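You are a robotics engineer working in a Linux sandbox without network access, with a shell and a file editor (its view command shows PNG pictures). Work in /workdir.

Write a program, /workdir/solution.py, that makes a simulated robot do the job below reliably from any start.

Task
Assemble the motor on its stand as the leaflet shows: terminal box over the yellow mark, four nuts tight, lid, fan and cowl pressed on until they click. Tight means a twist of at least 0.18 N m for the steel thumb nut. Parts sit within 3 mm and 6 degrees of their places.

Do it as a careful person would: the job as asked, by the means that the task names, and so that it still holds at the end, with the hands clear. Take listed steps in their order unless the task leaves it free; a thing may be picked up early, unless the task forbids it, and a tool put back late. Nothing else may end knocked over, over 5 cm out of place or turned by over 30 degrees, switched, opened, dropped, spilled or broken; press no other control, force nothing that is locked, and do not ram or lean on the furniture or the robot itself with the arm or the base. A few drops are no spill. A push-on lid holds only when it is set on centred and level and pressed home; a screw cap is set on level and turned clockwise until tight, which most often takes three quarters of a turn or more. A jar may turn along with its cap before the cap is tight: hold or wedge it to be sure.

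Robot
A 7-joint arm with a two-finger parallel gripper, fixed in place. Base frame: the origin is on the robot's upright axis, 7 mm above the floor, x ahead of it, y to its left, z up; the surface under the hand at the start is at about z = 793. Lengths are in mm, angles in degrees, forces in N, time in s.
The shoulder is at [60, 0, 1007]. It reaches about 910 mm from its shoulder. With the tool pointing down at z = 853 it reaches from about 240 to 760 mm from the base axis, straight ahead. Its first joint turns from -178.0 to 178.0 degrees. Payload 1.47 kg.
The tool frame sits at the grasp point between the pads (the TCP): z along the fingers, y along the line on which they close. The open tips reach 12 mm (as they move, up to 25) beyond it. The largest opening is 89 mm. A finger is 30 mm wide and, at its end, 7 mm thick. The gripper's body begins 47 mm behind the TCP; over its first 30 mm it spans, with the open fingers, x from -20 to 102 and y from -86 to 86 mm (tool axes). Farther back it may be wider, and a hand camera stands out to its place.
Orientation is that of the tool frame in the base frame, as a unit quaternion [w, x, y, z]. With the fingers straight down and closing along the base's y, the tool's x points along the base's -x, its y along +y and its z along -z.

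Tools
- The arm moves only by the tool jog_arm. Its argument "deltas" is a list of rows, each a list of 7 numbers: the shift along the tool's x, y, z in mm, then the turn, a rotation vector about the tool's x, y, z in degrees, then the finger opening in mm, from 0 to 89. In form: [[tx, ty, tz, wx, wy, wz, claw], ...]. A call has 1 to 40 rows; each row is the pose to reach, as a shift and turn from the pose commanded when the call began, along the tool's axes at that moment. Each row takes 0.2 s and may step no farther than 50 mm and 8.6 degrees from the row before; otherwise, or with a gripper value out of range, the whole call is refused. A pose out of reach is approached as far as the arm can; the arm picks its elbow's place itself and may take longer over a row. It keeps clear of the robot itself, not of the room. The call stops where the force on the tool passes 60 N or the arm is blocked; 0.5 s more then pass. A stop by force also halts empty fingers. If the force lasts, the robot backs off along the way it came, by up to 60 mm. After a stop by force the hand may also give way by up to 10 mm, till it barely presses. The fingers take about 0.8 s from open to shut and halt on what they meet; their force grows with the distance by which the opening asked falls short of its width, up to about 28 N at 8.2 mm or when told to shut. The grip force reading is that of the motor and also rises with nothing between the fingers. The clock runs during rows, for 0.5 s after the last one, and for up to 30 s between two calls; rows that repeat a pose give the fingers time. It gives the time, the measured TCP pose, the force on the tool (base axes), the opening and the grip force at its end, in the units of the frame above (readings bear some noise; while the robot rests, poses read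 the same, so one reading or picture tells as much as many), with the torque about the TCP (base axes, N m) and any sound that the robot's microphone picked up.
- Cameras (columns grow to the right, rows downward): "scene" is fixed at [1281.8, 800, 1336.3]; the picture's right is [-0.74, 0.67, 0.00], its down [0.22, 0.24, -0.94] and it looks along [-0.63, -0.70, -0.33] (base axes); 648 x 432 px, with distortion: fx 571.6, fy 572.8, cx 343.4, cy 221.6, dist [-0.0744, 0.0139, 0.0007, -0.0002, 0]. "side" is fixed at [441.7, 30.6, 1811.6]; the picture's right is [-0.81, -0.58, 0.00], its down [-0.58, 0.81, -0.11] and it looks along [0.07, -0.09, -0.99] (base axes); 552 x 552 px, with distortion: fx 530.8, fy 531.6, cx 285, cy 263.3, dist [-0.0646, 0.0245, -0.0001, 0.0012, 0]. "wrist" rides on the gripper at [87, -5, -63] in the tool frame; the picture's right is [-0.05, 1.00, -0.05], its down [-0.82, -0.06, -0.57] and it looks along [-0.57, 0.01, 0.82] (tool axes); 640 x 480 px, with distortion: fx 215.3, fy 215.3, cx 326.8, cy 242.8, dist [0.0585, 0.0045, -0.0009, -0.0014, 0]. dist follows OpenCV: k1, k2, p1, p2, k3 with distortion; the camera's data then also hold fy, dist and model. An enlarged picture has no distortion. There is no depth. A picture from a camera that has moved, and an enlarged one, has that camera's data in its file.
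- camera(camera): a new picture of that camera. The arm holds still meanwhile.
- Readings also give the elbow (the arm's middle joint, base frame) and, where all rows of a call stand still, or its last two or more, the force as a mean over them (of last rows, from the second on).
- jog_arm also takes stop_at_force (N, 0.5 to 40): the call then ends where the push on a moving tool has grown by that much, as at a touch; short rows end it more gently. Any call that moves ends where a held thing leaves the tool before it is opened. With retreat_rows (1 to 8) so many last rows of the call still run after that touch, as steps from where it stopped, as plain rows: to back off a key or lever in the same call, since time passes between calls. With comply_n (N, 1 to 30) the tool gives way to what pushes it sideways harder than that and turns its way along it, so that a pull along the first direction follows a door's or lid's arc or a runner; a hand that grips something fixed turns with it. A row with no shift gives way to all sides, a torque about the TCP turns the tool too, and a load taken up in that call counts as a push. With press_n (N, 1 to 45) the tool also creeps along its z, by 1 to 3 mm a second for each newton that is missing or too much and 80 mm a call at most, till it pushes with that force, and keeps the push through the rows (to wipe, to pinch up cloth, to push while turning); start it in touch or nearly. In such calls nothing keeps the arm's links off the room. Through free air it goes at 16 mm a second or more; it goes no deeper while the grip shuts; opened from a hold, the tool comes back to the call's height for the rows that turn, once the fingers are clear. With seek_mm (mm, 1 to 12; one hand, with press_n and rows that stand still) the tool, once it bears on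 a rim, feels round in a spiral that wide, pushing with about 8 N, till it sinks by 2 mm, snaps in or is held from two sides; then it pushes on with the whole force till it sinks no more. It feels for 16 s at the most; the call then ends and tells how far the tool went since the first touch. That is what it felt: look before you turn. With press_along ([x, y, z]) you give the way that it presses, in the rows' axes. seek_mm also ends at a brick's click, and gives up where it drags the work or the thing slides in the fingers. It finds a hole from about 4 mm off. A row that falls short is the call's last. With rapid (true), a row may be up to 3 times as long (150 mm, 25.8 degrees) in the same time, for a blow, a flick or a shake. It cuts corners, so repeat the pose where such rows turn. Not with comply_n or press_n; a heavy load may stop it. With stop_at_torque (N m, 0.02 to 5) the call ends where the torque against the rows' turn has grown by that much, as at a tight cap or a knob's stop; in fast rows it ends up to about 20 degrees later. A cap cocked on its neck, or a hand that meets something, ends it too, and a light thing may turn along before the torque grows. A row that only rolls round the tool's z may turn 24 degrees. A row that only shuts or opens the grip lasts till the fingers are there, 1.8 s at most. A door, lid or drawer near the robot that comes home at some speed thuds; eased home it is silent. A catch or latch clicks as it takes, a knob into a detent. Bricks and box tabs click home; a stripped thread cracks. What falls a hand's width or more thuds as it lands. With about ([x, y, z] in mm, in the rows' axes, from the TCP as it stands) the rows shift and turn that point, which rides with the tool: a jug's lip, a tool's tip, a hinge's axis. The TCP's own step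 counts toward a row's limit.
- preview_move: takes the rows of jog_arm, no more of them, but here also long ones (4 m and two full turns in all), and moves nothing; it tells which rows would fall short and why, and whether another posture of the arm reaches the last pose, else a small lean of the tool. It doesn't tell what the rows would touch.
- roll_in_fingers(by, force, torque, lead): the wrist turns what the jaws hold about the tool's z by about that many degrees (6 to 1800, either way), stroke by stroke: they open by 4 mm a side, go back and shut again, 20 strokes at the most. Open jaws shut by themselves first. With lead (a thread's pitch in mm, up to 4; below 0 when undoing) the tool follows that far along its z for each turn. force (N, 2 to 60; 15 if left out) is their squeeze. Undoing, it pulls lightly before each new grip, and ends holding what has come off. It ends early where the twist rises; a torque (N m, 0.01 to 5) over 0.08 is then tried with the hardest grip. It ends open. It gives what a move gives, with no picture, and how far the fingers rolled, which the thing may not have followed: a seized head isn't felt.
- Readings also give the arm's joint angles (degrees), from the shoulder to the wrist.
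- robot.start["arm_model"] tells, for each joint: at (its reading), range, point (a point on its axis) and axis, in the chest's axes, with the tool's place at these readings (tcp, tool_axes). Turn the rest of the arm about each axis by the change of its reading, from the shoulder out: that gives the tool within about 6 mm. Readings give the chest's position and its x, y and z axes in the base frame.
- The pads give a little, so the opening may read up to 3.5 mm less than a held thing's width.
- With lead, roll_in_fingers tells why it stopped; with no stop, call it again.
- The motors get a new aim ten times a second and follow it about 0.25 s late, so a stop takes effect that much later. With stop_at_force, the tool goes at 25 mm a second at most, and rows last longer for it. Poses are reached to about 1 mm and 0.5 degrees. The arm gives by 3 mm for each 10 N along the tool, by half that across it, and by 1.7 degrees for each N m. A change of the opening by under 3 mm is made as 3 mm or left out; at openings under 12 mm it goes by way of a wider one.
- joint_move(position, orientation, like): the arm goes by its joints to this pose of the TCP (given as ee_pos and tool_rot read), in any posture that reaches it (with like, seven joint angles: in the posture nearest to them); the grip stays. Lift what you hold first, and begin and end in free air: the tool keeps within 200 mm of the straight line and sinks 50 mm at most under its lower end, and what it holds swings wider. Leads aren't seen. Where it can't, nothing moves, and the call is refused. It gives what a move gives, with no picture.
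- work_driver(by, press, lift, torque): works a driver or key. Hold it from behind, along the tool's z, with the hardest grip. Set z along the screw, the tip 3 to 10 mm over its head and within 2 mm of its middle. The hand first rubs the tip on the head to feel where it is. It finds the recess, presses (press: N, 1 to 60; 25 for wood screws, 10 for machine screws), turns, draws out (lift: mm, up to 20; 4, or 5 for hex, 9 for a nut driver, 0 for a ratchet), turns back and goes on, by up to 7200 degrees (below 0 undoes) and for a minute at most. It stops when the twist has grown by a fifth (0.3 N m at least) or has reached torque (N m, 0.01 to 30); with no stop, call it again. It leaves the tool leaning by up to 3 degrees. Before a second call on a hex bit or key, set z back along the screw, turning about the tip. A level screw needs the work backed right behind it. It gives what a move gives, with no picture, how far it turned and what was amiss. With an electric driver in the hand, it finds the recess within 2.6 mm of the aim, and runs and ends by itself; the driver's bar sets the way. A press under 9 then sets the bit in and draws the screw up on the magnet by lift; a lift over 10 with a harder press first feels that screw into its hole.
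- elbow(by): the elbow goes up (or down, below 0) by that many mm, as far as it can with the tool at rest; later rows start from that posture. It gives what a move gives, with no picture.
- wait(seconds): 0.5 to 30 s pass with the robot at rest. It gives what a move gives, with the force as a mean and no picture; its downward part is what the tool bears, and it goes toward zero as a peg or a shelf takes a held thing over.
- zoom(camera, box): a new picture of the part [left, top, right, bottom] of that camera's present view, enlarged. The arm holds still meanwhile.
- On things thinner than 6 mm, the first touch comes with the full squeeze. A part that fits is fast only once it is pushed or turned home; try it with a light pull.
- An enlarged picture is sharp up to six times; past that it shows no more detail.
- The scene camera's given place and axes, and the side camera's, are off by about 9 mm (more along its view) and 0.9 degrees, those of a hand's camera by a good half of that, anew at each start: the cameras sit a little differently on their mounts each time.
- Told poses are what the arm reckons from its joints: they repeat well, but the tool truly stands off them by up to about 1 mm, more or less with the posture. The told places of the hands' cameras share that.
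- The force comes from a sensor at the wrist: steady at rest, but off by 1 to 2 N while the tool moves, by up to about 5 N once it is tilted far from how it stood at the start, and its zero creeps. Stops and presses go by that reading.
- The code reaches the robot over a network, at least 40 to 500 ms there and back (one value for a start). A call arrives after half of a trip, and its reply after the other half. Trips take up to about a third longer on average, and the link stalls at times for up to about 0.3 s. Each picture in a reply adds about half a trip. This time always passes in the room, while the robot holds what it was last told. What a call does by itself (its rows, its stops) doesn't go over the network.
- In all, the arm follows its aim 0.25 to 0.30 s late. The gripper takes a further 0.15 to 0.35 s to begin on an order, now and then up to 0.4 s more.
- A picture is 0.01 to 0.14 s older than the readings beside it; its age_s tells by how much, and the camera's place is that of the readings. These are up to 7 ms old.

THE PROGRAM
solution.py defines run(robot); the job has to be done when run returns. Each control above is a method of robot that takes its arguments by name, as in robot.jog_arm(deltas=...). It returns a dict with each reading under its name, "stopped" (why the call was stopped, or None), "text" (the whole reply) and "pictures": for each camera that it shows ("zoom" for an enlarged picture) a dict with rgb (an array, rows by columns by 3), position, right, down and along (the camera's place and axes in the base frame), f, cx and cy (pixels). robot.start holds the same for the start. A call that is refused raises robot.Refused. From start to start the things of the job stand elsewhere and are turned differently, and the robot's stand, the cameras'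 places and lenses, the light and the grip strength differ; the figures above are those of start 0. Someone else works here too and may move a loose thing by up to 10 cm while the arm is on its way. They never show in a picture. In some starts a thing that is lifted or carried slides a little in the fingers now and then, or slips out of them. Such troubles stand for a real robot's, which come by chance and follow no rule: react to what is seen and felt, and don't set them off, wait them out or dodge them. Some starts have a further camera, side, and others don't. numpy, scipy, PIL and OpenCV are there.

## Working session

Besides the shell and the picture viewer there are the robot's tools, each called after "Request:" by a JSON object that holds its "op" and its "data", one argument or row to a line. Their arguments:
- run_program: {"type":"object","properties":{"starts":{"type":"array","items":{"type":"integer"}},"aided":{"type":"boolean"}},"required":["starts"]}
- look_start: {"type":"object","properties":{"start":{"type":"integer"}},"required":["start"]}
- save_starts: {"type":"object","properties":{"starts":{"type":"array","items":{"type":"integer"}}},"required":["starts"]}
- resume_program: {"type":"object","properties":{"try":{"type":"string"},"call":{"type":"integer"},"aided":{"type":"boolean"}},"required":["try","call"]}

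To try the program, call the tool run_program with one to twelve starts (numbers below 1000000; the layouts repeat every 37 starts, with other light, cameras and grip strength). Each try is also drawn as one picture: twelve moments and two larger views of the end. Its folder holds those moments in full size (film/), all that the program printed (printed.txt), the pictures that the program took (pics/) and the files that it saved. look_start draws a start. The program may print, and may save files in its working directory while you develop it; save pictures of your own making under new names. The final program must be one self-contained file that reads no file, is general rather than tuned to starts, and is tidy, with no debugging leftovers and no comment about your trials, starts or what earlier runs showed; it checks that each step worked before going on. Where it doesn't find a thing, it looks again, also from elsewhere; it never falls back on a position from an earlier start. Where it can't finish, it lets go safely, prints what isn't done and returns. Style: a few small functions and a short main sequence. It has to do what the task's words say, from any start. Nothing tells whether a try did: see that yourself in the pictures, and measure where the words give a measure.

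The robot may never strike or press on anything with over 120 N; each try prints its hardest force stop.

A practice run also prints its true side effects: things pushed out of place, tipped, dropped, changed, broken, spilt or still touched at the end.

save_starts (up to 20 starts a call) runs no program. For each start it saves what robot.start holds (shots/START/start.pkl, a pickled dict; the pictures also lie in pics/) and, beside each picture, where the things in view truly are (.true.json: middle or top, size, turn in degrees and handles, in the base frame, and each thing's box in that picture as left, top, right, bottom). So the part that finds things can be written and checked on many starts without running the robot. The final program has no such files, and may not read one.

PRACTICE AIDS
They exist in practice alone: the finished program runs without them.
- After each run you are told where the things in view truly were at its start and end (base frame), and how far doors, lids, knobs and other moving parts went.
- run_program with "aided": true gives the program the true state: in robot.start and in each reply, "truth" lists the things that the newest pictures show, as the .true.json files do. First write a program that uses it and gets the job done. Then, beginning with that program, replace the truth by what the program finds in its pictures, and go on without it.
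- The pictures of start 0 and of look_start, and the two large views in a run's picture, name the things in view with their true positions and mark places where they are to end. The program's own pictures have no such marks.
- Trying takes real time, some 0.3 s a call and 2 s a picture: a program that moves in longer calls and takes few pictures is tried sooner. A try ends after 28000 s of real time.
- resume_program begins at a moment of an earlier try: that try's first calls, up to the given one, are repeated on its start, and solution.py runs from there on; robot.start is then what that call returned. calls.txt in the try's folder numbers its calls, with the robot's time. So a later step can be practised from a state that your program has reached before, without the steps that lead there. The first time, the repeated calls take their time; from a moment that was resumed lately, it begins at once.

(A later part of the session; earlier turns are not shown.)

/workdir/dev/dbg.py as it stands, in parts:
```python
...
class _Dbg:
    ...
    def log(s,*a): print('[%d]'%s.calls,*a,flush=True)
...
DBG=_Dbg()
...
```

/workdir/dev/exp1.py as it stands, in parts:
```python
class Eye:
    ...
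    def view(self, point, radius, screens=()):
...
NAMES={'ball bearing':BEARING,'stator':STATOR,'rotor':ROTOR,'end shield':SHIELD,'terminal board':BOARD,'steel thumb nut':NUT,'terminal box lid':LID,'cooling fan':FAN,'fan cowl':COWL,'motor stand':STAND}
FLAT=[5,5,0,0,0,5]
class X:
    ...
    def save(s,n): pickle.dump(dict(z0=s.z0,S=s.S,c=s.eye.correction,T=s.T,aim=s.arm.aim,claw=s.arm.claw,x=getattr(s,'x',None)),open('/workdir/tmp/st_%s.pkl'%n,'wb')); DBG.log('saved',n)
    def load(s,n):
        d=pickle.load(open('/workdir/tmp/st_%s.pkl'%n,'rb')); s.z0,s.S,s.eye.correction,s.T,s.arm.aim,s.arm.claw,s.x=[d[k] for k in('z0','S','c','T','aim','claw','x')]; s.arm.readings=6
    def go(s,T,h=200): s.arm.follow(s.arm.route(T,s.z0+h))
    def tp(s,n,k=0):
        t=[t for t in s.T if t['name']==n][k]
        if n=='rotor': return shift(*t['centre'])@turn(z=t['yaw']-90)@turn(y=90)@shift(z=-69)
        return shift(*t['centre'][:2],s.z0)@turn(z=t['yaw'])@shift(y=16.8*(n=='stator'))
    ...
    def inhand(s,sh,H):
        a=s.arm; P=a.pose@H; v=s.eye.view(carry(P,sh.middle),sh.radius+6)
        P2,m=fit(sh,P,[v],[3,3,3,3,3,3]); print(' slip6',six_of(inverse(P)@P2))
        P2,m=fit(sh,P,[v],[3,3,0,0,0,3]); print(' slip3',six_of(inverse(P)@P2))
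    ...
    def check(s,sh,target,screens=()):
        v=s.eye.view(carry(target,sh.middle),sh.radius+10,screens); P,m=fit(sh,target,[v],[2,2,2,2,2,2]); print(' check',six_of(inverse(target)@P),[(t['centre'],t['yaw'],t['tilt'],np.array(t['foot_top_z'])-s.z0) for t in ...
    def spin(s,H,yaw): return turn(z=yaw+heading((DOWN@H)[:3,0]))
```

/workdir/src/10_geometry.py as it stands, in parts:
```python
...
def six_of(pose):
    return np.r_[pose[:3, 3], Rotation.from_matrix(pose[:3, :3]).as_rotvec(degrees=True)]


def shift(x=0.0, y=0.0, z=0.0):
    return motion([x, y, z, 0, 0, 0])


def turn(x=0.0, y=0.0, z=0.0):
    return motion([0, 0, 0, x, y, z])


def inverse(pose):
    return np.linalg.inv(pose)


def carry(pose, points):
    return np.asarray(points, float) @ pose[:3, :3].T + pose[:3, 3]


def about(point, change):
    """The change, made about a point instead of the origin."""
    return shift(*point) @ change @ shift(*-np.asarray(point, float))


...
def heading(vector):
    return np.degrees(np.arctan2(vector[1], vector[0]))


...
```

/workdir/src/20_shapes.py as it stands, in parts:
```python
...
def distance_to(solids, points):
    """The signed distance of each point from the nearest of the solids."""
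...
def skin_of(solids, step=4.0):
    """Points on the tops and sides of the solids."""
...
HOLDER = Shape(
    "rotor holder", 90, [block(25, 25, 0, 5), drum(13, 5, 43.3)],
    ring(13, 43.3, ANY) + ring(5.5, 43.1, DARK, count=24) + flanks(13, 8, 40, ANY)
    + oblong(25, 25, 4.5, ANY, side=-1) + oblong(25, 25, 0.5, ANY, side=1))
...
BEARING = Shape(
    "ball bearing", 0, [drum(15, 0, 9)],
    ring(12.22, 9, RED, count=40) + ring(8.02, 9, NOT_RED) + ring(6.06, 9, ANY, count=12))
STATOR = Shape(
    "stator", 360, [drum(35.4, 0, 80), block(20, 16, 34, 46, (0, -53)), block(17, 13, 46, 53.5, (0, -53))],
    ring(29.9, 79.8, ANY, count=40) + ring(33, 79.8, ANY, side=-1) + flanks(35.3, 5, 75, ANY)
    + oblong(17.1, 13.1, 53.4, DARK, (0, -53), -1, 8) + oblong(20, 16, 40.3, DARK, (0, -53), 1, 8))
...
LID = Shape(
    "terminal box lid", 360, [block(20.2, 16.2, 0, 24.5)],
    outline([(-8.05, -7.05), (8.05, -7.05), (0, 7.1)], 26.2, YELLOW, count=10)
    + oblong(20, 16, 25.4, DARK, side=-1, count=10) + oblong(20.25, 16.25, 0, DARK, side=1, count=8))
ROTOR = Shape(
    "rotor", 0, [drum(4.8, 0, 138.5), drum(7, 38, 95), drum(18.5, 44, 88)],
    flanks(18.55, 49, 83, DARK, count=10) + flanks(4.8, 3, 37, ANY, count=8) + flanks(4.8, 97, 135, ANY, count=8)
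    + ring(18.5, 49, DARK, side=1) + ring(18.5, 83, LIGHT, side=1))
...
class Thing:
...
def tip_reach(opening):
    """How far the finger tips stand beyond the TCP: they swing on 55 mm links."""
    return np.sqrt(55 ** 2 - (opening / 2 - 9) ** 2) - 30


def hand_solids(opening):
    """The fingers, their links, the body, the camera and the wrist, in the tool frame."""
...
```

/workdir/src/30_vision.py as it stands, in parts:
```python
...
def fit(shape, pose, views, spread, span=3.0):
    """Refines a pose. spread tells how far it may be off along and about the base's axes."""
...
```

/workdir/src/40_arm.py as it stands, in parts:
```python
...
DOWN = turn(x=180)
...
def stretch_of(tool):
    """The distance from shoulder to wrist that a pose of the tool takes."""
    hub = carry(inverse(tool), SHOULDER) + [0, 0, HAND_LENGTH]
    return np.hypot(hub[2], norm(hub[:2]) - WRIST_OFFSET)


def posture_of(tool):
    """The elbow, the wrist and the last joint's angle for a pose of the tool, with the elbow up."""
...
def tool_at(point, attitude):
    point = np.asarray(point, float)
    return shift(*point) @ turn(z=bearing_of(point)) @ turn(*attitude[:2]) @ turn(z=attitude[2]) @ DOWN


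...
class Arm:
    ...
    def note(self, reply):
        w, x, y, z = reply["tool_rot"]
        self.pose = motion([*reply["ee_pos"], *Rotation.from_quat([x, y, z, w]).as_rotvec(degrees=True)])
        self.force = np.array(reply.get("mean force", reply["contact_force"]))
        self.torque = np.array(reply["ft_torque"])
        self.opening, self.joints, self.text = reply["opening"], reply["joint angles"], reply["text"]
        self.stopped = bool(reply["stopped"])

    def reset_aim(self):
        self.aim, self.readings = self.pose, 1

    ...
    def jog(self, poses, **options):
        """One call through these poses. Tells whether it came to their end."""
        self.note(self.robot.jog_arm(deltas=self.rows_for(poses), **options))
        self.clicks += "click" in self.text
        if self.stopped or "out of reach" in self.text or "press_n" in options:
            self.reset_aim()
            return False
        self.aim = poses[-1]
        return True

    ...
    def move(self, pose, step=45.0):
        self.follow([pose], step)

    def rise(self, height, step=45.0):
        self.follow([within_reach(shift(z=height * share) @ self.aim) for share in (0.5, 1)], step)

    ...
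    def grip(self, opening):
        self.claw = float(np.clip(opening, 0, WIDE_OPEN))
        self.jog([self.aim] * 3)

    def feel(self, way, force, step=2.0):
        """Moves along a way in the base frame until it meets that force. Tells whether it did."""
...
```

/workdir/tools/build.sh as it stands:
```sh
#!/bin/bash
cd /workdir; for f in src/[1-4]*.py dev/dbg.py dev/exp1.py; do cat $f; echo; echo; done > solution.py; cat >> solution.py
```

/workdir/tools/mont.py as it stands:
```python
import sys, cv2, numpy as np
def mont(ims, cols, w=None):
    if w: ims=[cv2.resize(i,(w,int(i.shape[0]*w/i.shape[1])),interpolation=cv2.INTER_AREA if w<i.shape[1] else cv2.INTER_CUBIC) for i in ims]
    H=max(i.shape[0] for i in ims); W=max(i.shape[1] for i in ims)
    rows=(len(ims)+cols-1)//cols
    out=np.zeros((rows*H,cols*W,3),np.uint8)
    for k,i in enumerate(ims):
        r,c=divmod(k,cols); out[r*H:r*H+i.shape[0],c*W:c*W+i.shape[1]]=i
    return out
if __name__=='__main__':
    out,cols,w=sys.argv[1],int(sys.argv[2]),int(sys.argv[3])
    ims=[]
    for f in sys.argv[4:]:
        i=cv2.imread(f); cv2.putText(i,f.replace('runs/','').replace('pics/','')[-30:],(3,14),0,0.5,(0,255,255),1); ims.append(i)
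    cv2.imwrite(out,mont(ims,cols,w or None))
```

Request:
{"op": "run_program", "data": {
  "starts": [26],
  "aided": true
}}

```text
start 26: the program ran to its end; ended at 148 s after 93 calls; force stops 0; side effects: none; picture: runs/009_start26/film.png
truly, at the start (base frame, mm): ball bearing middle [108.0, 545.0, 799.0], turned 82.0 degrees; ball bearing middle [165.0, 368.0, 799.0], turned -6.0 degrees; stator middle [-16.0, 533.0, 835.0], turned 1.0 degrees; rotor middle [98.0, 474.0, 813.0], turned 45.0 degrees; end shield middle [327.0, 313.0, 804.0], turned -41.0 degrees; terminal board middle [86.0, 379.0, 806.0], turned 108.0 degrees; steel thumb nut middle [129.0, 587.0, 803.0], turned -64.0 degrees; steel thumb nut middle [145.0, 407.0, 803.0], turned 131.0 degrees; steel thumb nut middle [54.0, 649.0, 803.0], turned 25.0 degrees; steel thumb nut middle [350.0, 232.0, 803.0], turned 104.0 degrees; terminal box lid middle [425.0, 355.0, 808.0], turned -157.0 degrees; cooling fan middle [252.0, 227.0, 807.0], turned -16.0 degrees; fan cowl middle [513.0, 429.0, 815.0], turned -167.0 degrees; motor stand middle [295.0, 491.0, 867.0], turned -92.0 degrees
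truly, at the end (base frame, mm): ball bearing middle [108.0, 545.0, 799.0], turned 82.0 degrees; ball bearing middle [295.0, 491.0, 850.0], turned -108.0 degrees; stator middle [279.0, 493.0, 883.0], turned -94.0 degrees; rotor middle [98.0, 474.0, 813.0], turned 45.0 degrees; end shield middle [327.0, 313.0, 804.0], turned -41.0 degrees; terminal board middle [242.0, 495.0, 900.0], turned -94.0 degrees; steel thumb nut middle [129.0, 587.0, 803.0], turned -64.0 degrees; steel thumb nut middle [145.0, 407.0, 803.0], turned 131.0 degrees; steel thumb nut middle [54.0, 649.0, 803.0], turned 25.0 degrees; steel thumb nut middle [350.0, 232.0, 803.0], turned 104.0 degrees; terminal box lid middle [243.0, 495.0, 903.0], turned -94.0 degrees; cooling fan middle [252.0, 227.0, 807.0], turned -16.0 degrees; fan cowl middle [513.0, 429.0, 815.0], turned -167.0 degrees; motor stand middle [295.0, 491.0, 867.0], turned -92.0 degrees; leaflet middle [546.0, 666.0, 928.0], turned -50.0 degrees; dusting brush middle [159.0, 902.0, 803.0], turned -174.0 degrees
1] fit016 terminal board [245.44 494.18 900.88] yaw -93.4 tilt 1.1 match 0.80
 slip6 [ 0.18  2.4  -1.41  1.24 -0.09  0.52]
[61] fit017 terminal board [243.52 494.2  902.29] yaw -94.2 tilt 0.2 match 0.81
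 slip3 [ 0.29  0.49  0.    0.    0.   -0.36]
[63] put terminal board [-0.   -0.01  0.89 -0.12  0.15 -0.2 ] [ 0.14 -0.08  0.41] [ 0.02 -0.01  0.01]
[66] fit018 terminal board [242.65 494.11 889.47] yaw -92.7 tilt 0.1 match 0.88
 check [ 0.13 -0.3   1.47  0.07 -0.05  1.11] [([242.0, 494.0, 900.0], -93.0, 0, array([ 94., 115.]))]
[66] saved d
[69] fit019 terminal box lid [425.73 353.74 795.  ] yaw -157.4 tilt 0.0 match 0.99
[72] grip 40.0 [-0.38  0.18  0.12]
[73] fit020 terminal box lid [425.53 353.9  795.  ] yaw -157.3 tilt 0.0 match 0.91
H [ -3.81  -0.05 -35.81  -0.15  -0.1   89.97]
[75] lifted 40.0 [-0.36 -0.02  0.08] [ 0.01 -0.06  0.01]
[77] fit021 terminal box lid [243.6  494.6  916.29] yaw -92.9 tilt 1.0 match 0.81
 slip6 [-0.47  0.22 -0.22  0.35  0.61  0.75]
[77] fit022 terminal box lid [243.23 494.3  916.5 ] yaw -93.5 tilt 0.3 match 0.77
 slip3 [-0.15 -0.13 -0.   -0.    0.    0.15]
[79] put terminal box lid [0.1  0.07 2.41 0.17 0.39 0.1 ] [-0.17  0.16  0.83] [0.   0.03 0.01]
[79] saved e
[80] [-0.41  0.16  2.31  0.06  0.38  0.1 ] [-0.31 -0.85  5.45] [-0.05  0.04  0.01]
[81] [-0.62 -0.15  2.2   0.06  0.27  0.1 ] [-1.   -2.68  8.85] [-0.12  0.05  0.01]
[82] [-0.64  0.05  2.2   0.06  0.27  0.22] [-1.39 -2.47 11.38] [-0.18  0.08  0.02]
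[83] [-0.79 -0.02  2.02  0.29  0.39  0.1 ] [-0.96 -2.7  13.97] [-0.19  0.01  0.02]
[84] [-0.97 -0.23  1.92  0.29  0.39 -0.01] [-2.3  -4.44 16.42] [-0.26 -0.04 -0.04]
[85] [-1.18 -0.17  1.83  0.4   0.39 -0.01] [-3.16 -5.93 19.37] [-0.31 -0.03 -0.08]
[86] [-1.37 -0.16  1.62  0.29  0.39 -0.13] [-3.92 -6.92 22.29] [-0.38  0.   -0.12]
[87] [-1.62 -0.57  1.22  0.28  0.51 -0.13] [-4.71 -6.89 24.91] [-0.35  0.   -0.14]
[88] fit023 terminal box lid [244.1  496.45 889.12] yaw -93.6 tilt 3.3 match 0.71
 slip6 [-0.69  1.56 -0.12  2.13  1.79  0.31]
[88] fit024 terminal box lid [242.5  496.06 889.22] yaw -93.5 tilt 0.6 match 0.65
 slip3 [-0.19 -0.02 -0.   -0.    0.    0.42]
[92] fit025 terminal box lid [244.13 495.17 890.6 ] yaw -94.0 tilt 1.5 match 0.76
 check [-1.03  1.1   2.6   0.89  1.21 -0.24] [([243.0, 495.0, 903.0], -94.0, 0, array([ 95., 121.]))]
[93] fit026 stator [296.01 491.09 842.94] yaw -93.8 tilt 0.2 match 0.64
 check [-0.4   0.13  0.94 -0.14  0.07 -0.04] [([279.0, 493.0, 883.0], -94.0, 0, array([ 48., 128.]))]
[93] saved f
```

```bash
cd /workdir && head -42 runs/009_start26/printed.txt | cut -c1-200; python3 tools/mont.py tmp/m.png 4 480 runs/009_start26/fit/0{07,08,09,11,12,16,18,21,23,25,26}_0*
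```

```text
[11] fit001 stand [295.61 490.5  795.56] yaw -92.4 tilt 0.0 match 0.61
[ 0.72 -3.78 -1.08 -0.44 -0.1  -0.25] 0.6061796545982361
dz -0.5562618786293569
[13] saved a
[16] fit002 ball bearing [165.85 367.07 795.  ] yaw -6.0 tilt 0.0 match 0.99
[19] grip 29.2 [-0.22  0.08  0.31]
[20] fit003 ball bearing [166.32 366.76 795.  ] yaw -6.0 tilt 0.0 match 0.97
H [  -0.54   -0.05  -27.2     0.13    0.01 -109.66]
[22] lifted 29.2 [ 0.04  0.14 -0.1 ] [-0.01  0.04  0.  ]
[24] fit004 ball bearing [296.8  489.86 858.73] yaw -112.2 tilt 0.5 match 0.98
 slip6 [ 0.82  0.55 -0.17 -0.16 -0.64  0.  ]
[24] fit005 ball bearing [297.06 489.93 858.9 ] yaw -112.1 tilt 0.2 match 0.98
 slip3 [ 0.66  0.75  0.   -0.   -0.    0.04]
[26] put ball bearing [ 0.31  0.12  3.6  -0.05  0.06 -0.11] [-0.71 -0.43  0.11] [0.03 0.   0.  ]
[29] fit006 ball bearing [294.92 490.7  845.78] yaw -92.4 tilt 0.3 match 0.98
 check [-0.17 -0.69 -0.22  0.27 -0.11 -0.  ] [([295.0, 491.0, 850.0], -108.0, 0, array([51., 60.]))]
[29] saved b
[32] fit007 stator [-16.35 549.85 795.  ] yaw 0.5 tilt 0.0 match 0.72
[35] grip 70.8 [-0.04  0.15  0.28]
[36] fit008 stator [-16.26 550.15 795.  ] yaw 0.5 tilt 0.0 match 0.85
H [  0.06   0.25 -68.3    0.13   0.25 -89.92]
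[38] lifted 70.8 [-0.44 -0.26 -8.69] [ 0.08 -0.06  0.01]
[40] fit009 stator [296.34 489.74 853.62] yaw -92.4 tilt 0.3 match 0.73
 slip6 [ 0.1  -0.01  0.22  0.08 -0.22  0.  ]
[40] fit010 stator [295.92 490.03 853.4 ] yaw -92.5 tilt 0.1 match 0.71
 slip3 [-0.18 -0.44 -0.   -0.    0.   -0.02]
[42] put stator [-0.26  0.64  1.2  -0.07 -0.1   0.08] [-0.51 -0.03 -7.76] [ 0.02 -0.06  0.02]
[45] fit011 stator [296.33 490.62 842.7 ] yaw -92.3 tilt 0.3 match 0.72
 check [-0.14  0.71  0.7   0.   -0.26  0.14] [([279.0, 492.0, 883.0], -92.0, 0, array([ 48., 128.]))]
[48] fit012 stator [296.33 490.79 842.84] yaw -93.7 tilt 0.1 match 0.69
 check [-0.32  0.7   0.84  0.04  0.08 -1.31] [([279.0, 492.0, 883.0], -92.0, 0, array([ 48., 128.]))]
[49] fit013 stator [295.84 490.7  842.  ] yaw -93.8 tilt 0.0 match 0.57
[49] saved c
[52] fit014 terminal board [ 86.01 378.5  795.  ] yaw 107.5 tilt 0.0 match 0.85
[55] grip 28.0 [-0.01 -0.08  0.19]
[56] fit015 terminal board [ 85.73 378.05 795.  ] yaw 106.1 tilt 0.0 match 0.80
H [ -3.69   0.07 -31.61  -0.2   -0.15  88.75]
[58] lifted 28.0 [-0.06  0.18 -0.12] [-0.04 -0.01  0.01]
[61] fit016 terminal board [245.44 494.18 900.88] yaw -93.4 tilt 1.1 match 0.80
 slip6 [ 0.18  2.4  -1.41  1.24 -0.09  0.52]
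[61] fit017 terminal board [243.52 494.2  902.29] yaw -94.2 tilt 0.2 match 0.81
 slip3 [ 0.29  0.49  0.    0.    0.   -0.36]
```

View /workdir/tmp/m.png

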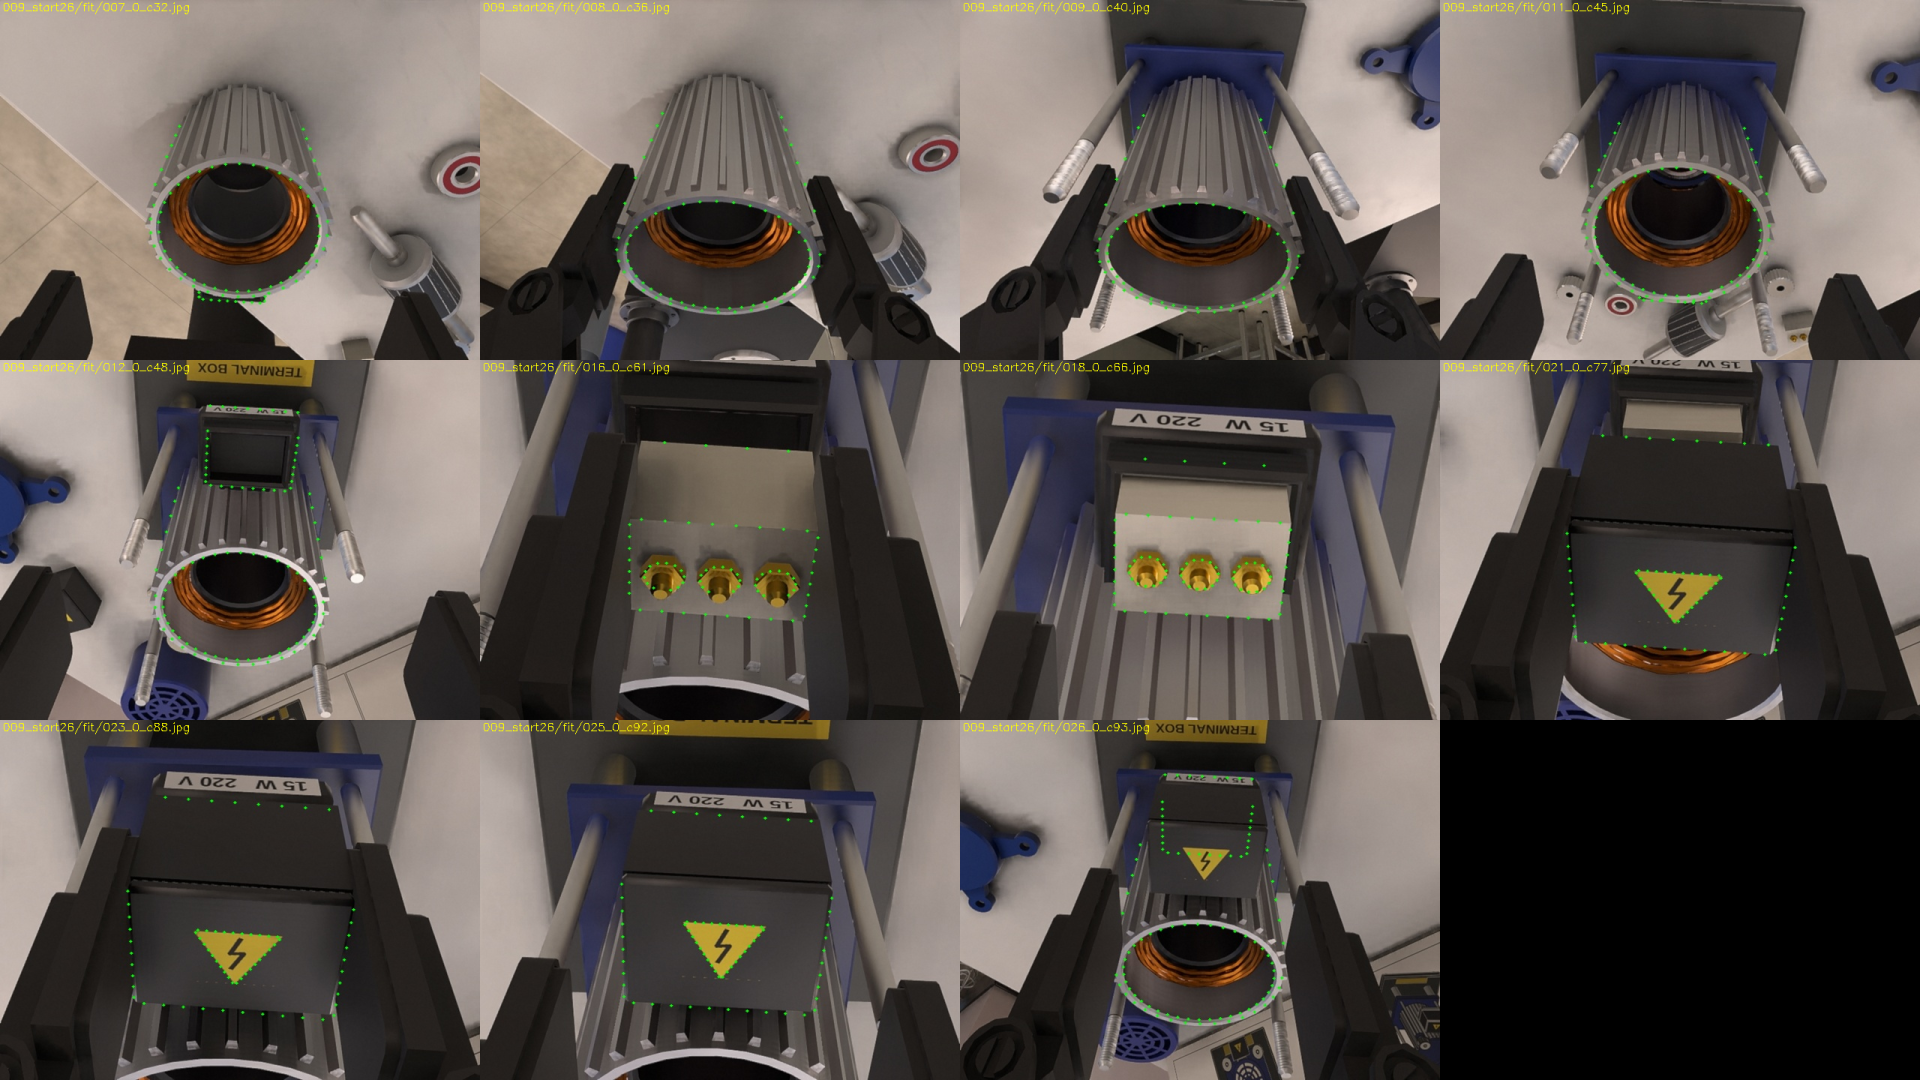

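```bash
cd /workdir && tail -22 runs/009_start26/trace.txt | cut -c1-230; tools/build.sh <<'EOF'
def run(robot):
    s=X(robot); a=s.arm; s.load('f'); S=s.S; P=s.x
    L=P@shift(0,-53,47)
    a.grip(0); T=L@shift(0,-1,26+tip_reach(0))@turn(z=-90)@DOWN; a.move(shift(z=8)@T)
    a.feel([0,0,-10],3,1); DBG.log(six_of(inverse(T)@a.pose),a.force,a.torque)
    for f in (10,15,20,25,30,35,40,45):
        a.jog([a.aim]*5,press_n=f); DBG.log(f,six_of(inverse(T)@a.pose),a.force,a.torque)
        if a.clicks: print(a.text); break
    a.move(shift(z=40)@T); a.grip(60); s.check(LID,L); s.check(STATOR,P); s.save('g')
EOF
```

```text
72 jog_arm {'n': 3, 'd': [-0.0, -0.0, 0.0, 0.0, -0.0, 0.0, 0.0]} -> 119.5 [424.0, 357.5, 830.8] F [-0.38, 0.18, 0.12] [-0.04, -0.06, 0.01] o 40.0 23.9 [59, 18, -15, 118, 6, 44, -73] {}
73 zoom {'camera': 'wrist', 'box': [228, 255, 415, 396]} 
74 jog_arm {'n': 2, 'd': [-0.0, -0.0, -40.0, 0.0, -0.0, 0.0, 0.0]} -> 120.7 [424.1, 357.5, 870.9] F [-0.3, 0.0, 0.2] [0.01, -0.03, 0.01] o 40.0 24.0 [59, 14, -15, 116, 5, 50, -72] {}
75 jog_arm {'n': 3, 'd': [-0.0, 0.0, 0.0, 0.0, -0.0, -0.0, 0.0]} -> 121.9 [424.3, 357.4, 870.6] F [-0.36, -0.02, 0.08] [0.01, -0.06, 0.01] o 40.0 24.4 [58, 15, -15, 116, 5, 50, -72] {}
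76 jog_arm {'n': 16, 'd': [197.6, -118.1, -81.1, -0.1, -0.1, -63.6, 0.0]} -> 126.5 [239.4, 494.2, 952.3] F [-0.2, 0.0, 0.0] [0.01, -0.03, 0.01] o 40.0 23.7 [72, 11, -2, 106, 0, 63, -106] {}
77 zoom {'camera': 'wrist', 'box': [225, 253, 418, 397]} 
78 jog_arm {'stop_at_force': 6, 'n': 16, 'd': [0.1, -0.0, 31.0, -0.0, -0.0, 0.0, 0.0]} -> 130.5 [239.5, 494.6, 926.2] F [-0.3, -0.1, 0.9] [-0.01, -0.03, 0.0] o 40.0 23.9 [72, 13, -2, 108, 0, 59, -106] {'stopped in row 16': "the fo
79 jog_arm {'n': 3, 'd': [-0.0, 0.0, -0.0, -0.0, -0.0, 0.0, 0.0]} -> 132.5 [239.0, 494.1, 926.2] F [-0.17, 0.16, 0.83] [0.0, 0.03, 0.01] o 40.0 24.3 [72, 12, -2, 108, 0, 59, -106] {}
80 jog_arm {'n': 4, 'd': [0.0, -0.0, 2.0, -0.0, -0.0, 0.0, 0.0]} -> 133.9 [239.2, 494.6, 926.1] F [-0.31, -0.85, 5.45] [-0.05, 0.04, 0.01] o 40.0 23.8 [72, 13, -2, 108, 0, 59, -106] {}
81 jog_arm {'n': 4, 'd': [0.0, -0.0, 2.0, -0.0, -0.0, 0.0, 0.0]} -> 135.4 [238.9, 494.9, 926.0] F [-1.0, -2.68, 8.85] [-0.12, 0.05, 0.01] o 40.0 23.7 [72, 13, -2, 108, 0, 59, -106] {}
82 jog_arm {'n': 4, 'd': [0.0, -0.0, 2.0, -0.0, -0.0, 0.0, 0.0]} -> 136.8 [239.1, 494.9, 926.0] F [-1.39, -2.47, 11.38] [-0.18, 0.08, 0.02] o 40.0 24.1 [72, 13, -2, 108, 0, 59, -106] {}
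83 jog_arm {'n': 4, 'd': [0.0, -0.0, 2.0, -0.0, -0.0, 0.0, 0.0]} -> 138.2 [238.9, 495.0, 925.8] F [-0.96, -2.7, 13.97] [-0.19, 0.01, 0.02] o 40.0 23.4 [72, 13, -2, 108, 0, 59, -106] {}
84 jog_arm {'n': 4, 'd': [0.0, -0.0, 2.0, -0.0, -0.0, 0.0, 0.0]} -> 139.6 [238.7, 495.2, 925.7] F [-2.3, -4.44, 16.42] [-0.26, -0.04, -0.04] o 40.0 23.4 [72, 13, -2, 108, 0, 59, -106] {}
85 jog_arm {'n': 4, 'd': [0.0, -0.0, 2.0, -0.0, -0.0, 0.0, 0.0]} -> 141.1 [238.7, 495.4, 925.6] F [-3.16, -5.93, 19.37] [-0.31, -0.03, -0.08] o 40.0 23.6 [72, 13, -2, 108, 0, 59, -106] {}
86 jog_arm {'n': 4, 'd': [0.0, -0.0, 2.0, -0.0, -0.0, 0.0, 0.0]} -> 142.5 [238.8, 495.6, 925.4] F [-3.92, -6.92, 22.29] [-0.38, 0.0, -0.12] o 40.0 24.0 [72, 13, -2, 108, 0, 59, -106] {}
87 jog_arm {'n': 4, 'd': [0.0, -0.0, 2.0, -0.0, -0.0, 0.0, 0.0]} -> 143.9 [238.4, 495.8, 925.0] F [-4.71, -6.89, 24.91] [-0.35, 0.0, -0.14] o 40.0 23.8 [72, 13, -2, 108, 0, 58, -106] {}
88 zoom {'camera': 'wrist', 'box': [225, 253, 418, 397]} 
89 jog_arm {'n': 1, 'd': [0.8, 1.3, -14.8, -0.5, -0.3, 0.1, 0.0]} -> 144.9 [239.1, 495.2, 926.3] F [0.3, -0.2, 4.5] [-0.02, -0.06, 0.02] o 40.0 23.9 [72, 12, -2, 109, 0, 58, -106] {}
90 jog_arm {'n': 3, 'd': [0.0, 0.0, 0.0, 0.0, -0.0, -0.0, 48.0]} -> 147.0 [239.1, 494.9, 926.4] F [-0.32, 0.03, 0.32] [0.02, -0.01, 0.01] o 48.4 0.1 [72, 12, -1, 108, 0, 58, -106] {}
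91 jog_arm {'n': 2, 'd': [-0.3, 0.3, -40.0, 0.0, -0.0, -0.0, 48.0]} -> 148.0 [237.7, 495.7, 964.2] F [-0.4, -0.3, 0.0] [0.06, -0.05, 0.01] o 48.4 0.2 [71, 10, -1, 105, 0, 64, -106] {}
92 zoom {'camera': 'wrist', 'box': [242, 220, 398, 337]} 
93 zoom {'camera': 'wrist', 'box': [183, 213, 453, 416]} 
```

Request:
{"op": "resume_program", "data": {
  "try": "009_start26",
  "call": 93,
  "aided": true
}}

```text
start 26: the program ran to its end; ended at 170 s after 16 calls; force stops 0; side effects: mo stand is still touched; picture: runs/010_start26/film.png
truly, at the start (base frame, mm): ball bearing middle [108.0, 545.0, 799.0], turned 82.0 degrees; ball bearing middle [165.0, 368.0, 799.0], turned -6.0 degrees; stator middle [-16.0, 533.0, 835.0], turned 1.0 degrees; rotor middle [98.0, 474.0, 813.0], turned 45.0 degrees; end shield middle [327.0, 313.0, 804.0], turned -41.0 degrees; terminal board middle [86.0, 379.0, 806.0], turned 108.0 degrees; steel thumb nut middle [129.0, 587.0, 803.0], turned -64.0 degrees; steel thumb nut middle [145.0, 407.0, 803.0], turned 131.0 degrees; steel thumb nut middle [54.0, 649.0, 803.0], turned 25.0 degrees; steel thumb nut middle [350.0, 232.0, 803.0], turned 104.0 degrees; terminal box lid middle [425.0, 355.0, 808.0], turned -157.0 degrees; cooling fan middle [252.0, 227.0, 807.0], turned -16.0 degrees; fan cowl middle [513.0, 429.0, 815.0], turned -167.0 degrees; motor stand middle [295.0, 491.0, 867.0], turned -92.0 degrees
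truly, at the end (base frame, mm): ball bearing middle [108.0, 545.0, 799.0], turned 82.0 degrees; ball bearing middle [295.0, 491.0, 850.0], turned -108.0 degrees; stator middle [279.0, 492.0, 883.0], turned -94.0 degrees; rotor middle [98.0, 474.0, 813.0], turned 45.0 degrees; end shield middle [327.0, 313.0, 804.0], turned -41.0 degrees; terminal board middle [243.0, 495.0, 900.0], turned -94.0 degrees; steel thumb nut middle [129.0, 587.0, 803.0], turned -64.0 degrees; steel thumb nut middle [145.0, 407.0, 803.0], turned 131.0 degrees; steel thumb nut middle [54.0, 649.0, 803.0], turned 25.0 degrees; steel thumb nut middle [350.0, 232.0, 803.0], turned 104.0 degrees; terminal box lid middle [243.0, 495.0, 902.0], turned -94.0 degrees; cooling fan middle [252.0, 227.0, 807.0], turned -16.0 degrees; fan cowl middle [513.0, 429.0, 815.0], turned -167.0 degrees; motor stand middle [295.0, 491.0, 867.0], turned -92.0 degrees; leaflet middle [546.0, 666.0, 928.0], turned -50.0 degrees; dusting brush middle [159.0, 902.0, 803.0], turned -174.0 degrees
[4] [ 0.46 -0.01 -0.84 -0.34  0.01  0.1 ] [0.1 0.2 1.4] [-0.02  0.01  0.01]
[5] 10 [ 0.11  0.72 -0.54 -0.69  0.02  0.1 ] [-1.03 -1.34  8.23] [-0.07  0.08 -0.01]
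[6] 15 [ 0.33  1.   -0.34 -0.81 -0.09  0.21] [-2.41 -3.73 14.15] [-0.13  0.02 -0.03]
[7] 20 [ 1.16  1.35  0.16 -0.92 -0.2   0.21] [-3.52 -4.84 18.59] [-0.15  0.03 -0.06]
[8]    ! jog_arm {'heard': 'snap'}
[8] 25 [ 1.75  1.21  1.16 -0.93 -0.31  0.44] [-5.25 -7.16 23.63] [-0.2  -0.04 -0.19]
[9] 30 [ 2.38  1.67  1.26 -1.05 -0.54  0.44] [ -7.13 -10.23  29.19] [-0.3  -0.1  -0.27]
[10] 35 [ 2.49  1.86  1.26 -0.94 -0.54  0.44] [ -7.98 -11.12  33.83] [-0.29 -0.16 -0.34]
[11] 40 [ 2.76  2.84  1.26 -0.94 -0.66  0.55] [ -9.9  -13.74  39.57] [-0.37 -0.21 -0.44]
[12] 45 [ 2.77  2.94  1.36 -1.17 -0.76  0.55] [-11.56 -15.47  44.09] [-0.4  -0.17 -0.5 ]
[15] fit001 terminal box lid [242.85 494.63 889.16] yaw -94.2 tilt 1.4 match 0.82
 check [-0.41 -0.13  0.16 -1.23 -0.63 -0.43] [([243.0, 495.0, 902.0], -94.0, 0, array([ 94., 120.]))]
[16] fit002 stator [296.02 490.79 842.78] yaw -93.5 tilt 0.2 match 0.60
 check [-0.11  0.17  0.78 -0.16  0.04  0.31] [([279.0, 492.0, 883.0], -94.0, 0, array([ 48., 128.]))]
[16] saved g
```

```bash
cd /workdir && sed -i 's/self.clicks += "click" in self.text/self.clicks += any(sound in str(self.heard) for sound in ("snap", "click"))/; s/        self.stopped = bool(reply\["stopped"\])/        self.stopped, self.heard = bool(reply["stopped"]), reply.get("heard")/' src/40_arm.py && tools/build.sh <<'EOF'
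def run(robot):
    s=X(robot); a=s.arm; s.load('f'); a.reset_aim(); a.claw=0; S=s.S; P=s.x
    a.rise(80); a.claw=52
    things=[Thing(NAMES[t['name']],s.tp(t['name'],[u for u in s.T if u['name']==t['name']].index(t))) for t in s.T if t['name'] in ('steel thumb nut','end shield','fan cowl','cooling fan','motor stand')]+[Thing(BEARING,s.tp('ball bearing',0))]
    pts=np.vstack([t.skin for t in things]); hs=hand_solids(52); sk=skin_of(hs,15)
    def clear(T): return min(distance_to(hs,carry(inverse(T),pts)).min(),carry(T,sk)[:,2].min()-s.z0)
    Hd=shift(424.6,451,s.z0)
    R=s.tp('rotor')@np.eye(4); R[2,3]=s.z0+18.5
    s.go(tool_at(carry(R,ROTOR.middle)+[0,-40,110],[0,-15,0]))
    v=s.eye.view(carry(R,ROTOR.middle),85)
    R,m=max([fit(ROTOR,Q,[v],[5,5,0,0,0,5]) for Q in (R,R@about([0,0,69.2],turn(x=180)))],key=lambda r:r[1])
    ax=R[:3,2]; R=shift(*R[:3,3])@turn(z=heading(ax))@turn(y=90)
    best=[]
    for tilt in (20,30,40,50,60):
      for flip in (0,180):
        G=shift(z=66)@turn(y=90+tilt)@turn(z=flip)@shift(z=-14)
        c1=clear(R@G); j=posture_of(R@G)[2]
        for az in range(0,360,15):
            T=Hd@shift(z=5.3)@turn(z=az)@G
            if stretch_of(T)<635 and abs(posture_of(T)[2])<160 and abs(j)<165: best.append((min(c1*3,clear(T)),tilt,flip,az,c1,clear(T),j,posture_of(T)[2],stretch_of(T),stretch_of(R@G)))
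    best.sort(key=lambda b:-b[0]-0.1*b[5]); print(np.array(best[:4]))
    _,tilt,flip,az=best[0][:4]; G=shift(z=66)@turn(y=90+tilt)@turn(z=flip)@shift(z=-14)
    s.go(shift(z=40)@R@G); a.move(R@G,10); a.grip(0); H=inverse(a.pose)@R; DBG.log('grip',a.opening,a.force); s.inhand(ROTOR,H)
    a.rise(60,20); a.grip(0); DBG.log(a.force,a.torque); s.inhand(ROTOR,H)
    tg=Hd@shift(z=5.3)@turn(z=az)
    s.go(shift(z=48)@tg@inverse(H),260); v=s.eye.view(Hd[:3,3]+[0,0,60],80)
    Hd2,m=max([fit(HOLDER,Hd@turn(z=k),[v],FLAT) for k in (0,30,60)],key=lambda r:r[1]); Q,m=fit(ROTOR,a.pose@H,[v],[1,1,1,2,2,2]); H=inverse(a.pose)@Q
    a.move(shift(z=48)@tg@inverse(H)); a.feel([0,0,-51],6); a.grip(0); DBG.log('put',six_of(inverse(tg)@a.pose@H),a.force,a.torque)
    a.grip(55); a.move(a.aim@shift(z=-50)); a.claw=26; s.save('h')
    G=shift(z=104+25)@DOWN; T=tool_at(carry(tg@G,[0,0,0]),[0,0,0]); s.go(shift(z=50)@T,240); R=s.check(ROTOR,tg); fit(HOLDER,Hd2,[s.eye.view(Hd[:3,3]+[0,0,30],50)],FLAT)
    a.move(T,10); a.grip(0); H=inverse(a.pose)@tg;  DBG.log('grip',a.opening,a.force); a.rise(50,10); a.grip(0); DBG.log(a.opening,a.force); s.inhand(ROTOR,H); s.x=(P,H); s.save('i')
    tg=S@shift(z=22)@s.spin(H,90)
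    s.go(shift(z=120)@tg@inverse(H),300); s.inhand(ROTOR,H)
    a.feel([0,0,-124],6); a.grip(0); DBG.log('put',six_of(inverse(tg)@a.pose@H),a.force,a.torque); s.inhand(ROTOR,H)
    a.grip(22); a.rise(50); s.check(ROTOR,tg); s.save('j')
EOF
```

```text
(no output)
```

Request:
{"op": "resume_program", "data": {
  "try": "010_start26",
  "call": 106,
  "aided": true
}}

```text
start 26: the program ran to its end; ended at 231 s after 34 calls; force stops 0; side effects: none; picture: runs/011_start26/film.png
truly, at the start (base frame, mm): ball bearing middle [108.0, 545.0, 799.0], turned 82.0 degrees; ball bearing middle [165.0, 368.0, 799.0], turned -6.0 degrees; stator middle [-16.0, 533.0, 835.0], turned 1.0 degrees; rotor middle [98.0, 474.0, 813.0], turned 45.0 degrees; end shield middle [327.0, 313.0, 804.0], turned -41.0 degrees; terminal board middle [86.0, 379.0, 806.0], turned 108.0 degrees; steel thumb nut middle [129.0, 587.0, 803.0], turned -64.0 degrees; steel thumb nut middle [145.0, 407.0, 803.0], turned 131.0 degrees; steel thumb nut middle [54.0, 649.0, 803.0], turned 25.0 degrees; steel thumb nut middle [350.0, 232.0, 803.0], turned 104.0 degrees; terminal box lid middle [425.0, 355.0, 808.0], turned -157.0 degrees; cooling fan middle [252.0, 227.0, 807.0], turned -16.0 degrees; fan cowl middle [513.0, 429.0, 815.0], turned -167.0 degrees; motor stand middle [295.0, 491.0, 867.0], turned -92.0 degrees
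truly, at the end (base frame, mm): ball bearing middle [108.0, 545.0, 799.0], turned 82.0 degrees; stator middle [279.0, 492.0, 883.0], turned -94.0 degrees; rotor middle [296.0, 491.0, 886.0], turned 111.0 degrees; end shield middle [327.0, 313.0, 804.0], turned -41.0 degrees; steel thumb nut middle [129.0, 587.0, 803.0], turned -64.0 degrees; steel thumb nut middle [145.0, 407.0, 803.0], turned 131.0 degrees; steel thumb nut middle [54.0, 649.0, 803.0], turned 25.0 degrees; steel thumb nut middle [350.0, 232.0, 803.0], turned 104.0 degrees; terminal box lid middle [243.0, 495.0, 902.0], turned -94.0 degrees; cooling fan middle [252.0, 227.0, 807.0], turned -16.0 degrees; fan cowl middle [513.0, 429.0, 815.0], turned -167.0 degrees; motor stand middle [295.0, 491.0, 867.0], turned -92.0 degrees; leaflet middle [546.0, 666.0, 928.0], turned -50.0 degrees
29.47  351.7 ]
 [  16.18   20.    180.    105.      5.39   26.21   96.06 -142.05  407.75  351.7 ]
 [  16.18   20.    180.    120.      5.39   25.82   96.06 -138.05  468.98  351.7 ]
 [  16.18   20.    180.     90.      5.39   25.15   96.06 -147.85  358.18  351.7 ]]
[7] grip 37.2 [-0.22 -0.01  0.03]
[8] fit003 rotor [ 49.8  522.96 813.79] yaw 135.1 tilt 90.1 match 0.86
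 slip6 [-0.29  0.17 -0.68 -0.1   0.05 -0.  ]
[8] fit004 rotor [ 48.92 523.67 813.5 ] yaw -47.5 tilt 90.0 match 0.84
 slip3 [ 0.    0.05 -1.8  -0.17 -0.    0.  ]
[10] [-0.49  0.12 -3.95] [-0.03 -0.05  0.  ]
[11] fit005 rotor [ 49.42 521.67 873.56] yaw -125.1 tilt 90.0 match 0.87
 slip6 [-0.21 -0.05 -0.68 -0.09  0.03 -0.  ]
[11] fit006 rotor [ 48.75 522.26 873.35] yaw -112.3 tilt 90.0 match 0.87
 slip3 [-0.   -0.1  -1.57 -0.11 -0.    0.  ]
[13] fit007 rotor holder [423.16 451.24 795.  ] yaw -0.8 tilt 0.0 match 0.29
[13] fit008 rotor holder [423.08 451.08 795.  ] yaw 31.6 tilt 0.0 match 0.29
[13] fit009 rotor holder [423.19 451.04 795.  ] yaw 59.2 tilt 0.0 match 0.28
[13] fit010 rotor [424.93 450.27 848.12] yaw 74.9 tilt 0.4 match 0.86
[16] put [-0.26 -0.45 36.09 -0.23 -0.19  0.05] [-0.03  0.04 -3.94] [-0.08  0.03 -0.01]
[18] saved h
[20] fit011 rotor [425.06 451.26 801.45] yaw 75.0 tilt 0.3 match 0.96
 check [ 0.37 -0.38  1.15 -0.06  0.27 -0.  ] [([424.0, 452.0, 870.0], 164.0, 0, array([  6., 144.]))]
[21] fit012 rotor holder [424.82 451.54 795.  ] yaw -0.7 tilt 0.0 match 0.35
[23] grip 9.6 [-0.25  0.08  0.11]
[25] 9.6 [-0.11 -0.33 -4.44]
[26] fit013 rotor [424.72 451.68 851.38] yaw 75.0 tilt 0.4 match 0.88
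 slip6 [ 0.81 -0.01  0.88  0.36 -0.03  0.  ]
[26] fit014 rotor [424.89 451.14 850.5 ] yaw 75.0 tilt 0.0 match 0.86
 slip3 [ 0.34 -0.31 -0.    0.   -0.    0.  ]
[26] saved i
[28] fit015 rotor [295.84 490.03 937.71] yaw 21.7 tilt 0.2 match 0.87
 slip6 [ 0.19 -0.47  1.2   0.08  0.31  0.  ]
[28] fit016 rotor [295.6  490.08 936.5 ] yaw 21.8 tilt 0.1 match 0.94
 slip3 [-0.02 -0.34 -0.    0.   -0.    0.03]
[30] put [ 0.42  0.05 -0.7  -0.09 -0.07  0.23] [-1.02 -0.08  0.32] [ 0.03 -0.14  0.01]
[31] fit017 rotor [300.71 492.03 817.73] yaw 21.7 tilt 2.7 match 0.45
 slip6 [ 4.88 -0.52  1.42 -0.18 -2.65 -0.02]
[31] fit018 rotor [294.58 490.27 816.3 ] yaw 21.8 tilt 0.1 match 0.45
 slip3 [-1.47  0.13  0.    0.   -0.    0.03]
[34] fit019 rotor [295.18 489.96 818.41] yaw 21.5 tilt 0.5 match 0.56
 check [-0.6  -0.35  1.41 -0.13  0.51 -0.  ] [([296.0, 491.0, 886.0], 111.0, 0, array([ 22., 160.]))]
[34] saved j
```

```bash
cd /workdir && head -8 runs/011_start26/printed.txt | cut -c1-200; cut -c1-250 runs/011_start26/trace.txt | head -24; tail -3 runs/011_start26/calls.txt; python3 tools/mont.py tmp/m.png 4 480 runs/011_start26/fit/0{01,03,07,11,12,15,17,19}_0*
```

```text
[4] fit001 rotor [ 50.16 522.36 813.5 ] yaw -45.1 tilt 90.0 match 0.84
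[4] fit002 rotor [146.56 425.73 813.5 ] yaw -45.1 tilt 90.0 match 0.61
[[  16.18   20.    180.     75.      5.39   26.89   96.06    7.82  329.47  351.7 ]
 [  16.18   20.    180.    105.      5.39   26.21   96.06 -142.05  407.75  351.7 ]
 [  16.18   20.    180.    120.      5.39   25.82   96.06 -138.05  468.98  351.7 ]
 [  16.18   20.    180.     90.      5.39   25.15   96.06 -147.85  358.18  351.7 ]]
[7] grip 37.2 [-0.22 -0.01  0.03]
[8] fit003 rotor [ 49.8  522.96 813.79] yaw 135.1 tilt 90.1 match 0.86
1 camera {'camera': 'wrist'} taken
2 jog_arm {'n': 2, 'd': [1.2, -1.5, -80.0, -0.0, -0.0, 0.0, 0.0]} -> 169.2 [245.1, 491.9, 1029.2] F [-0.5, 0.5, -0.4] [-0.06, -0.06, 0.01] o 0.0 19.6 [68, 10, 1, 94, 0, 77, -107] {}
3 jog_arm {'n': 20, 'd': [141.4, -64.8, 109.0, -13.5, 11.8, 90.8, 52.0]} -> 174.4 [97.9, 432.7, 924.2] F [0.1, 0.0, -0.1] [0.0, 0.03, 0.02] o 51.6 0.0 [72, -13, 13, 143, 5, 35, -4] {}
4 zoom {'camera': 'wrist', 'box': [186, 123, 455, 325]} 
5 jog_arm {'n': 26, 'd': [22.8, -1.3, 65.2, 5.8, -18.4, 131.2, 52.0]} -> 181.5 [100.5, 472.3, 867.4] F [0.0, -0.5, -0.7] [0.1, 0.04, -0.02] o 51.6 0.1 [56, 3, 25, 135, 28, 33, 103] {}
6 jog_arm {'n': 5, 'd': [13.7, 0.0, 37.8, 0.1, -0.0, 0.0, 52.0]} -> 183.1 [100.6, 472.3, 826.0] F [-0.4, 0.2, -0.1] [-0.02, -0.06, 0.0] o 51.6 0.1 [61, 9, 20, 136, 30, 26, 100] {}
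7 jog_arm {'n': 3, 'd': [0.0, 0.0, 0.0, -0.0, -0.0, -0.0, 0.0]} -> 185.0 [100.6, 472.3, 826.3] F [-0.22, -0.01, 0.03] [0.06, -0.01, -0.02] o 37.2 23.5 [61, 9, 20, 136, 30, 27, 100] {}
8 zoom {'camera': 'wrist', 'box': [83, 123, 559, 480]} 
9 jog_arm {'n': 4, 'd': [-20.5, 0.0, -56.4, -0.0, -0.0, -0.0, 0.0]} -> 186.6 [100.6, 470.9, 886.4] F [-0.5, 0.1, -4.1] [0.0, -0.09, -0.02] o 37.2 24.1 [60, 1, 20, 134, 27, 37, 104] {}
10 jog_arm {'n': 3, 'd': [0.0, 0.0, 0.0, 0.0, 0.0, -0.0, 0.0]} -> 187.8 [100.4, 471.2, 886.2] F [-0.49, 0.12, -3.95] [-0.03, -0.05, 0.0] o 37.2 23.3 [60, 1, 20, 134, 27, 37, 104] {}
11 zoom {'camera': 'wrist', 'box': [83, 123, 559, 480]} 
12 jog_arm {'n': 34, 'd': [224.2, -203.0, -116.3, 54.4, 52.9, -116.3, 0.0]} -> 195.4 [421.5, 438.7, 919.4] F [-0.5, 0.0, -4.8] [0.03, -0.02, -0.07] o 37.2 23.7 [74, 10, -33, 135, 130, 46, -147] {}
13 zoom {'camera': 'wrist', 'box': [130, 201, 502, 480]} 
14 jog_arm {'n': 1, 'd': [0.6, 0.2, 0.9, 0.1, 0.0, 0.3, 0.0]} -> 196.5 [422.0, 438.9, 918.9] F [-0.5, 0.5, -4.5] [0.0, -0.02, -0.08] o 37.2 23.6 [74, 10, -33, 135, 130, 46, -147] {}
15 jog_arm {'stop_at_force': 6, 'n': 26, 'd': [-48.0, -0.0, 17.1, 0.0, 0.0, 0.0, 0.0]} -> 198.9 [421.6, 439.3, 907.8] F [-0.2, -0.2, -4.1] [-0.03, 0.02, -0.01] o 37.2 23.4 [74, 12, -33, 135, 132, 47, -148] {'stopped in row 9': "the force on the tool 
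16 jog_arm {'n': 3, 'd': [0.0, 0.0, -0.0, 0.0, 0.0, 0.0, 0.0]} -> 200.1 [421.6, 439.2, 907.7] F [-0.03, 0.04, -3.94] [-0.08, 0.03, -0.01] o 37.2 23.5 [74, 12, -33, 135, 132, 47, -148] {}
17 jog_arm {'n': 3, 'd': [0.0, 0.0, -0.0, 0.0, 0.0, 0.0, 55.0]} -> 201.7 [421.5, 439.2, 907.6] F [-0.5, 0.0, -1.0] [0.03, -0.01, -0.05] o 54.4 0.0 [74, 12, -33, 135, 132, 47, -148] {}
18 jog_arm {'n': 2, 'd': [0.0, 0.0, -50.0, 0.0, 0.0, 0.0, 55.0]} -> 202.9 [408.5, 394.1, 924.1] F [-0.6, 0.2, 0.2] [-0.03, -0.01, -0.08] o 54.4 0.0 [72, 2, -34, 142, 126, 45, -149] {}
19 jog_arm {'n': 17, 'd': [71.4, 0.1, 37.1, -14.6, -69.3, 20.9, 26.0]} -> 206.9 [425.1, 450.6, 979.1] F [-0.2, -0.2, 0.5] [0.04, -0.02, 0.01] o 25.6 0.1 [65, 22, -17, 87, 7, 72, -4] {}
20 zoom {'camera': 'wrist', 'box': [196, 145, 449, 335]} 
21 zoom {'camera': 'wrist', 'box': [257, 170, 390, 269]} 
22 jog_arm {'n': 5, 'd': [0.0, -0.1, 50.0, -0.0, 0.0, -0.0, 26.0]} -> 208.9 [424.7, 450.5, 928.5] F [-0.2, 0.2, 0.0] [-0.03, -0.03, 0.0] o 25.6 0.1 [65, 24, -16, 93, 7, 64, -5] {}
23 jog_arm {'n': 3, 'd': [0.0, 0.0, 0.0, -0.0, -0.0, -0.0, 0.0]} -> 210.5 [424.7, 450.6, 928.7] F [-0.25, 0.08, 0.11] [0.01, -0.06, 0.0] o 9.6 23.9 [65, 24, -16, 93, 7, 64, -5] {}
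24 jog_arm {'n': 6, 'd': [-0.0, -0.0, -50.0, -0.0, -0.0, -0.0, 0.0]} -> 212.3 [424.8, 450.6, 979.1] F [-0.3, -0.3, -4.3] [0.05, -0.03, 0.0] o 9.6 23.7 [64, 22, -16, 87, 6, 72, -4] {}
138 229.4 s jog_arm
139 230.4 s jog_arm
140 230.5 s zoom
```

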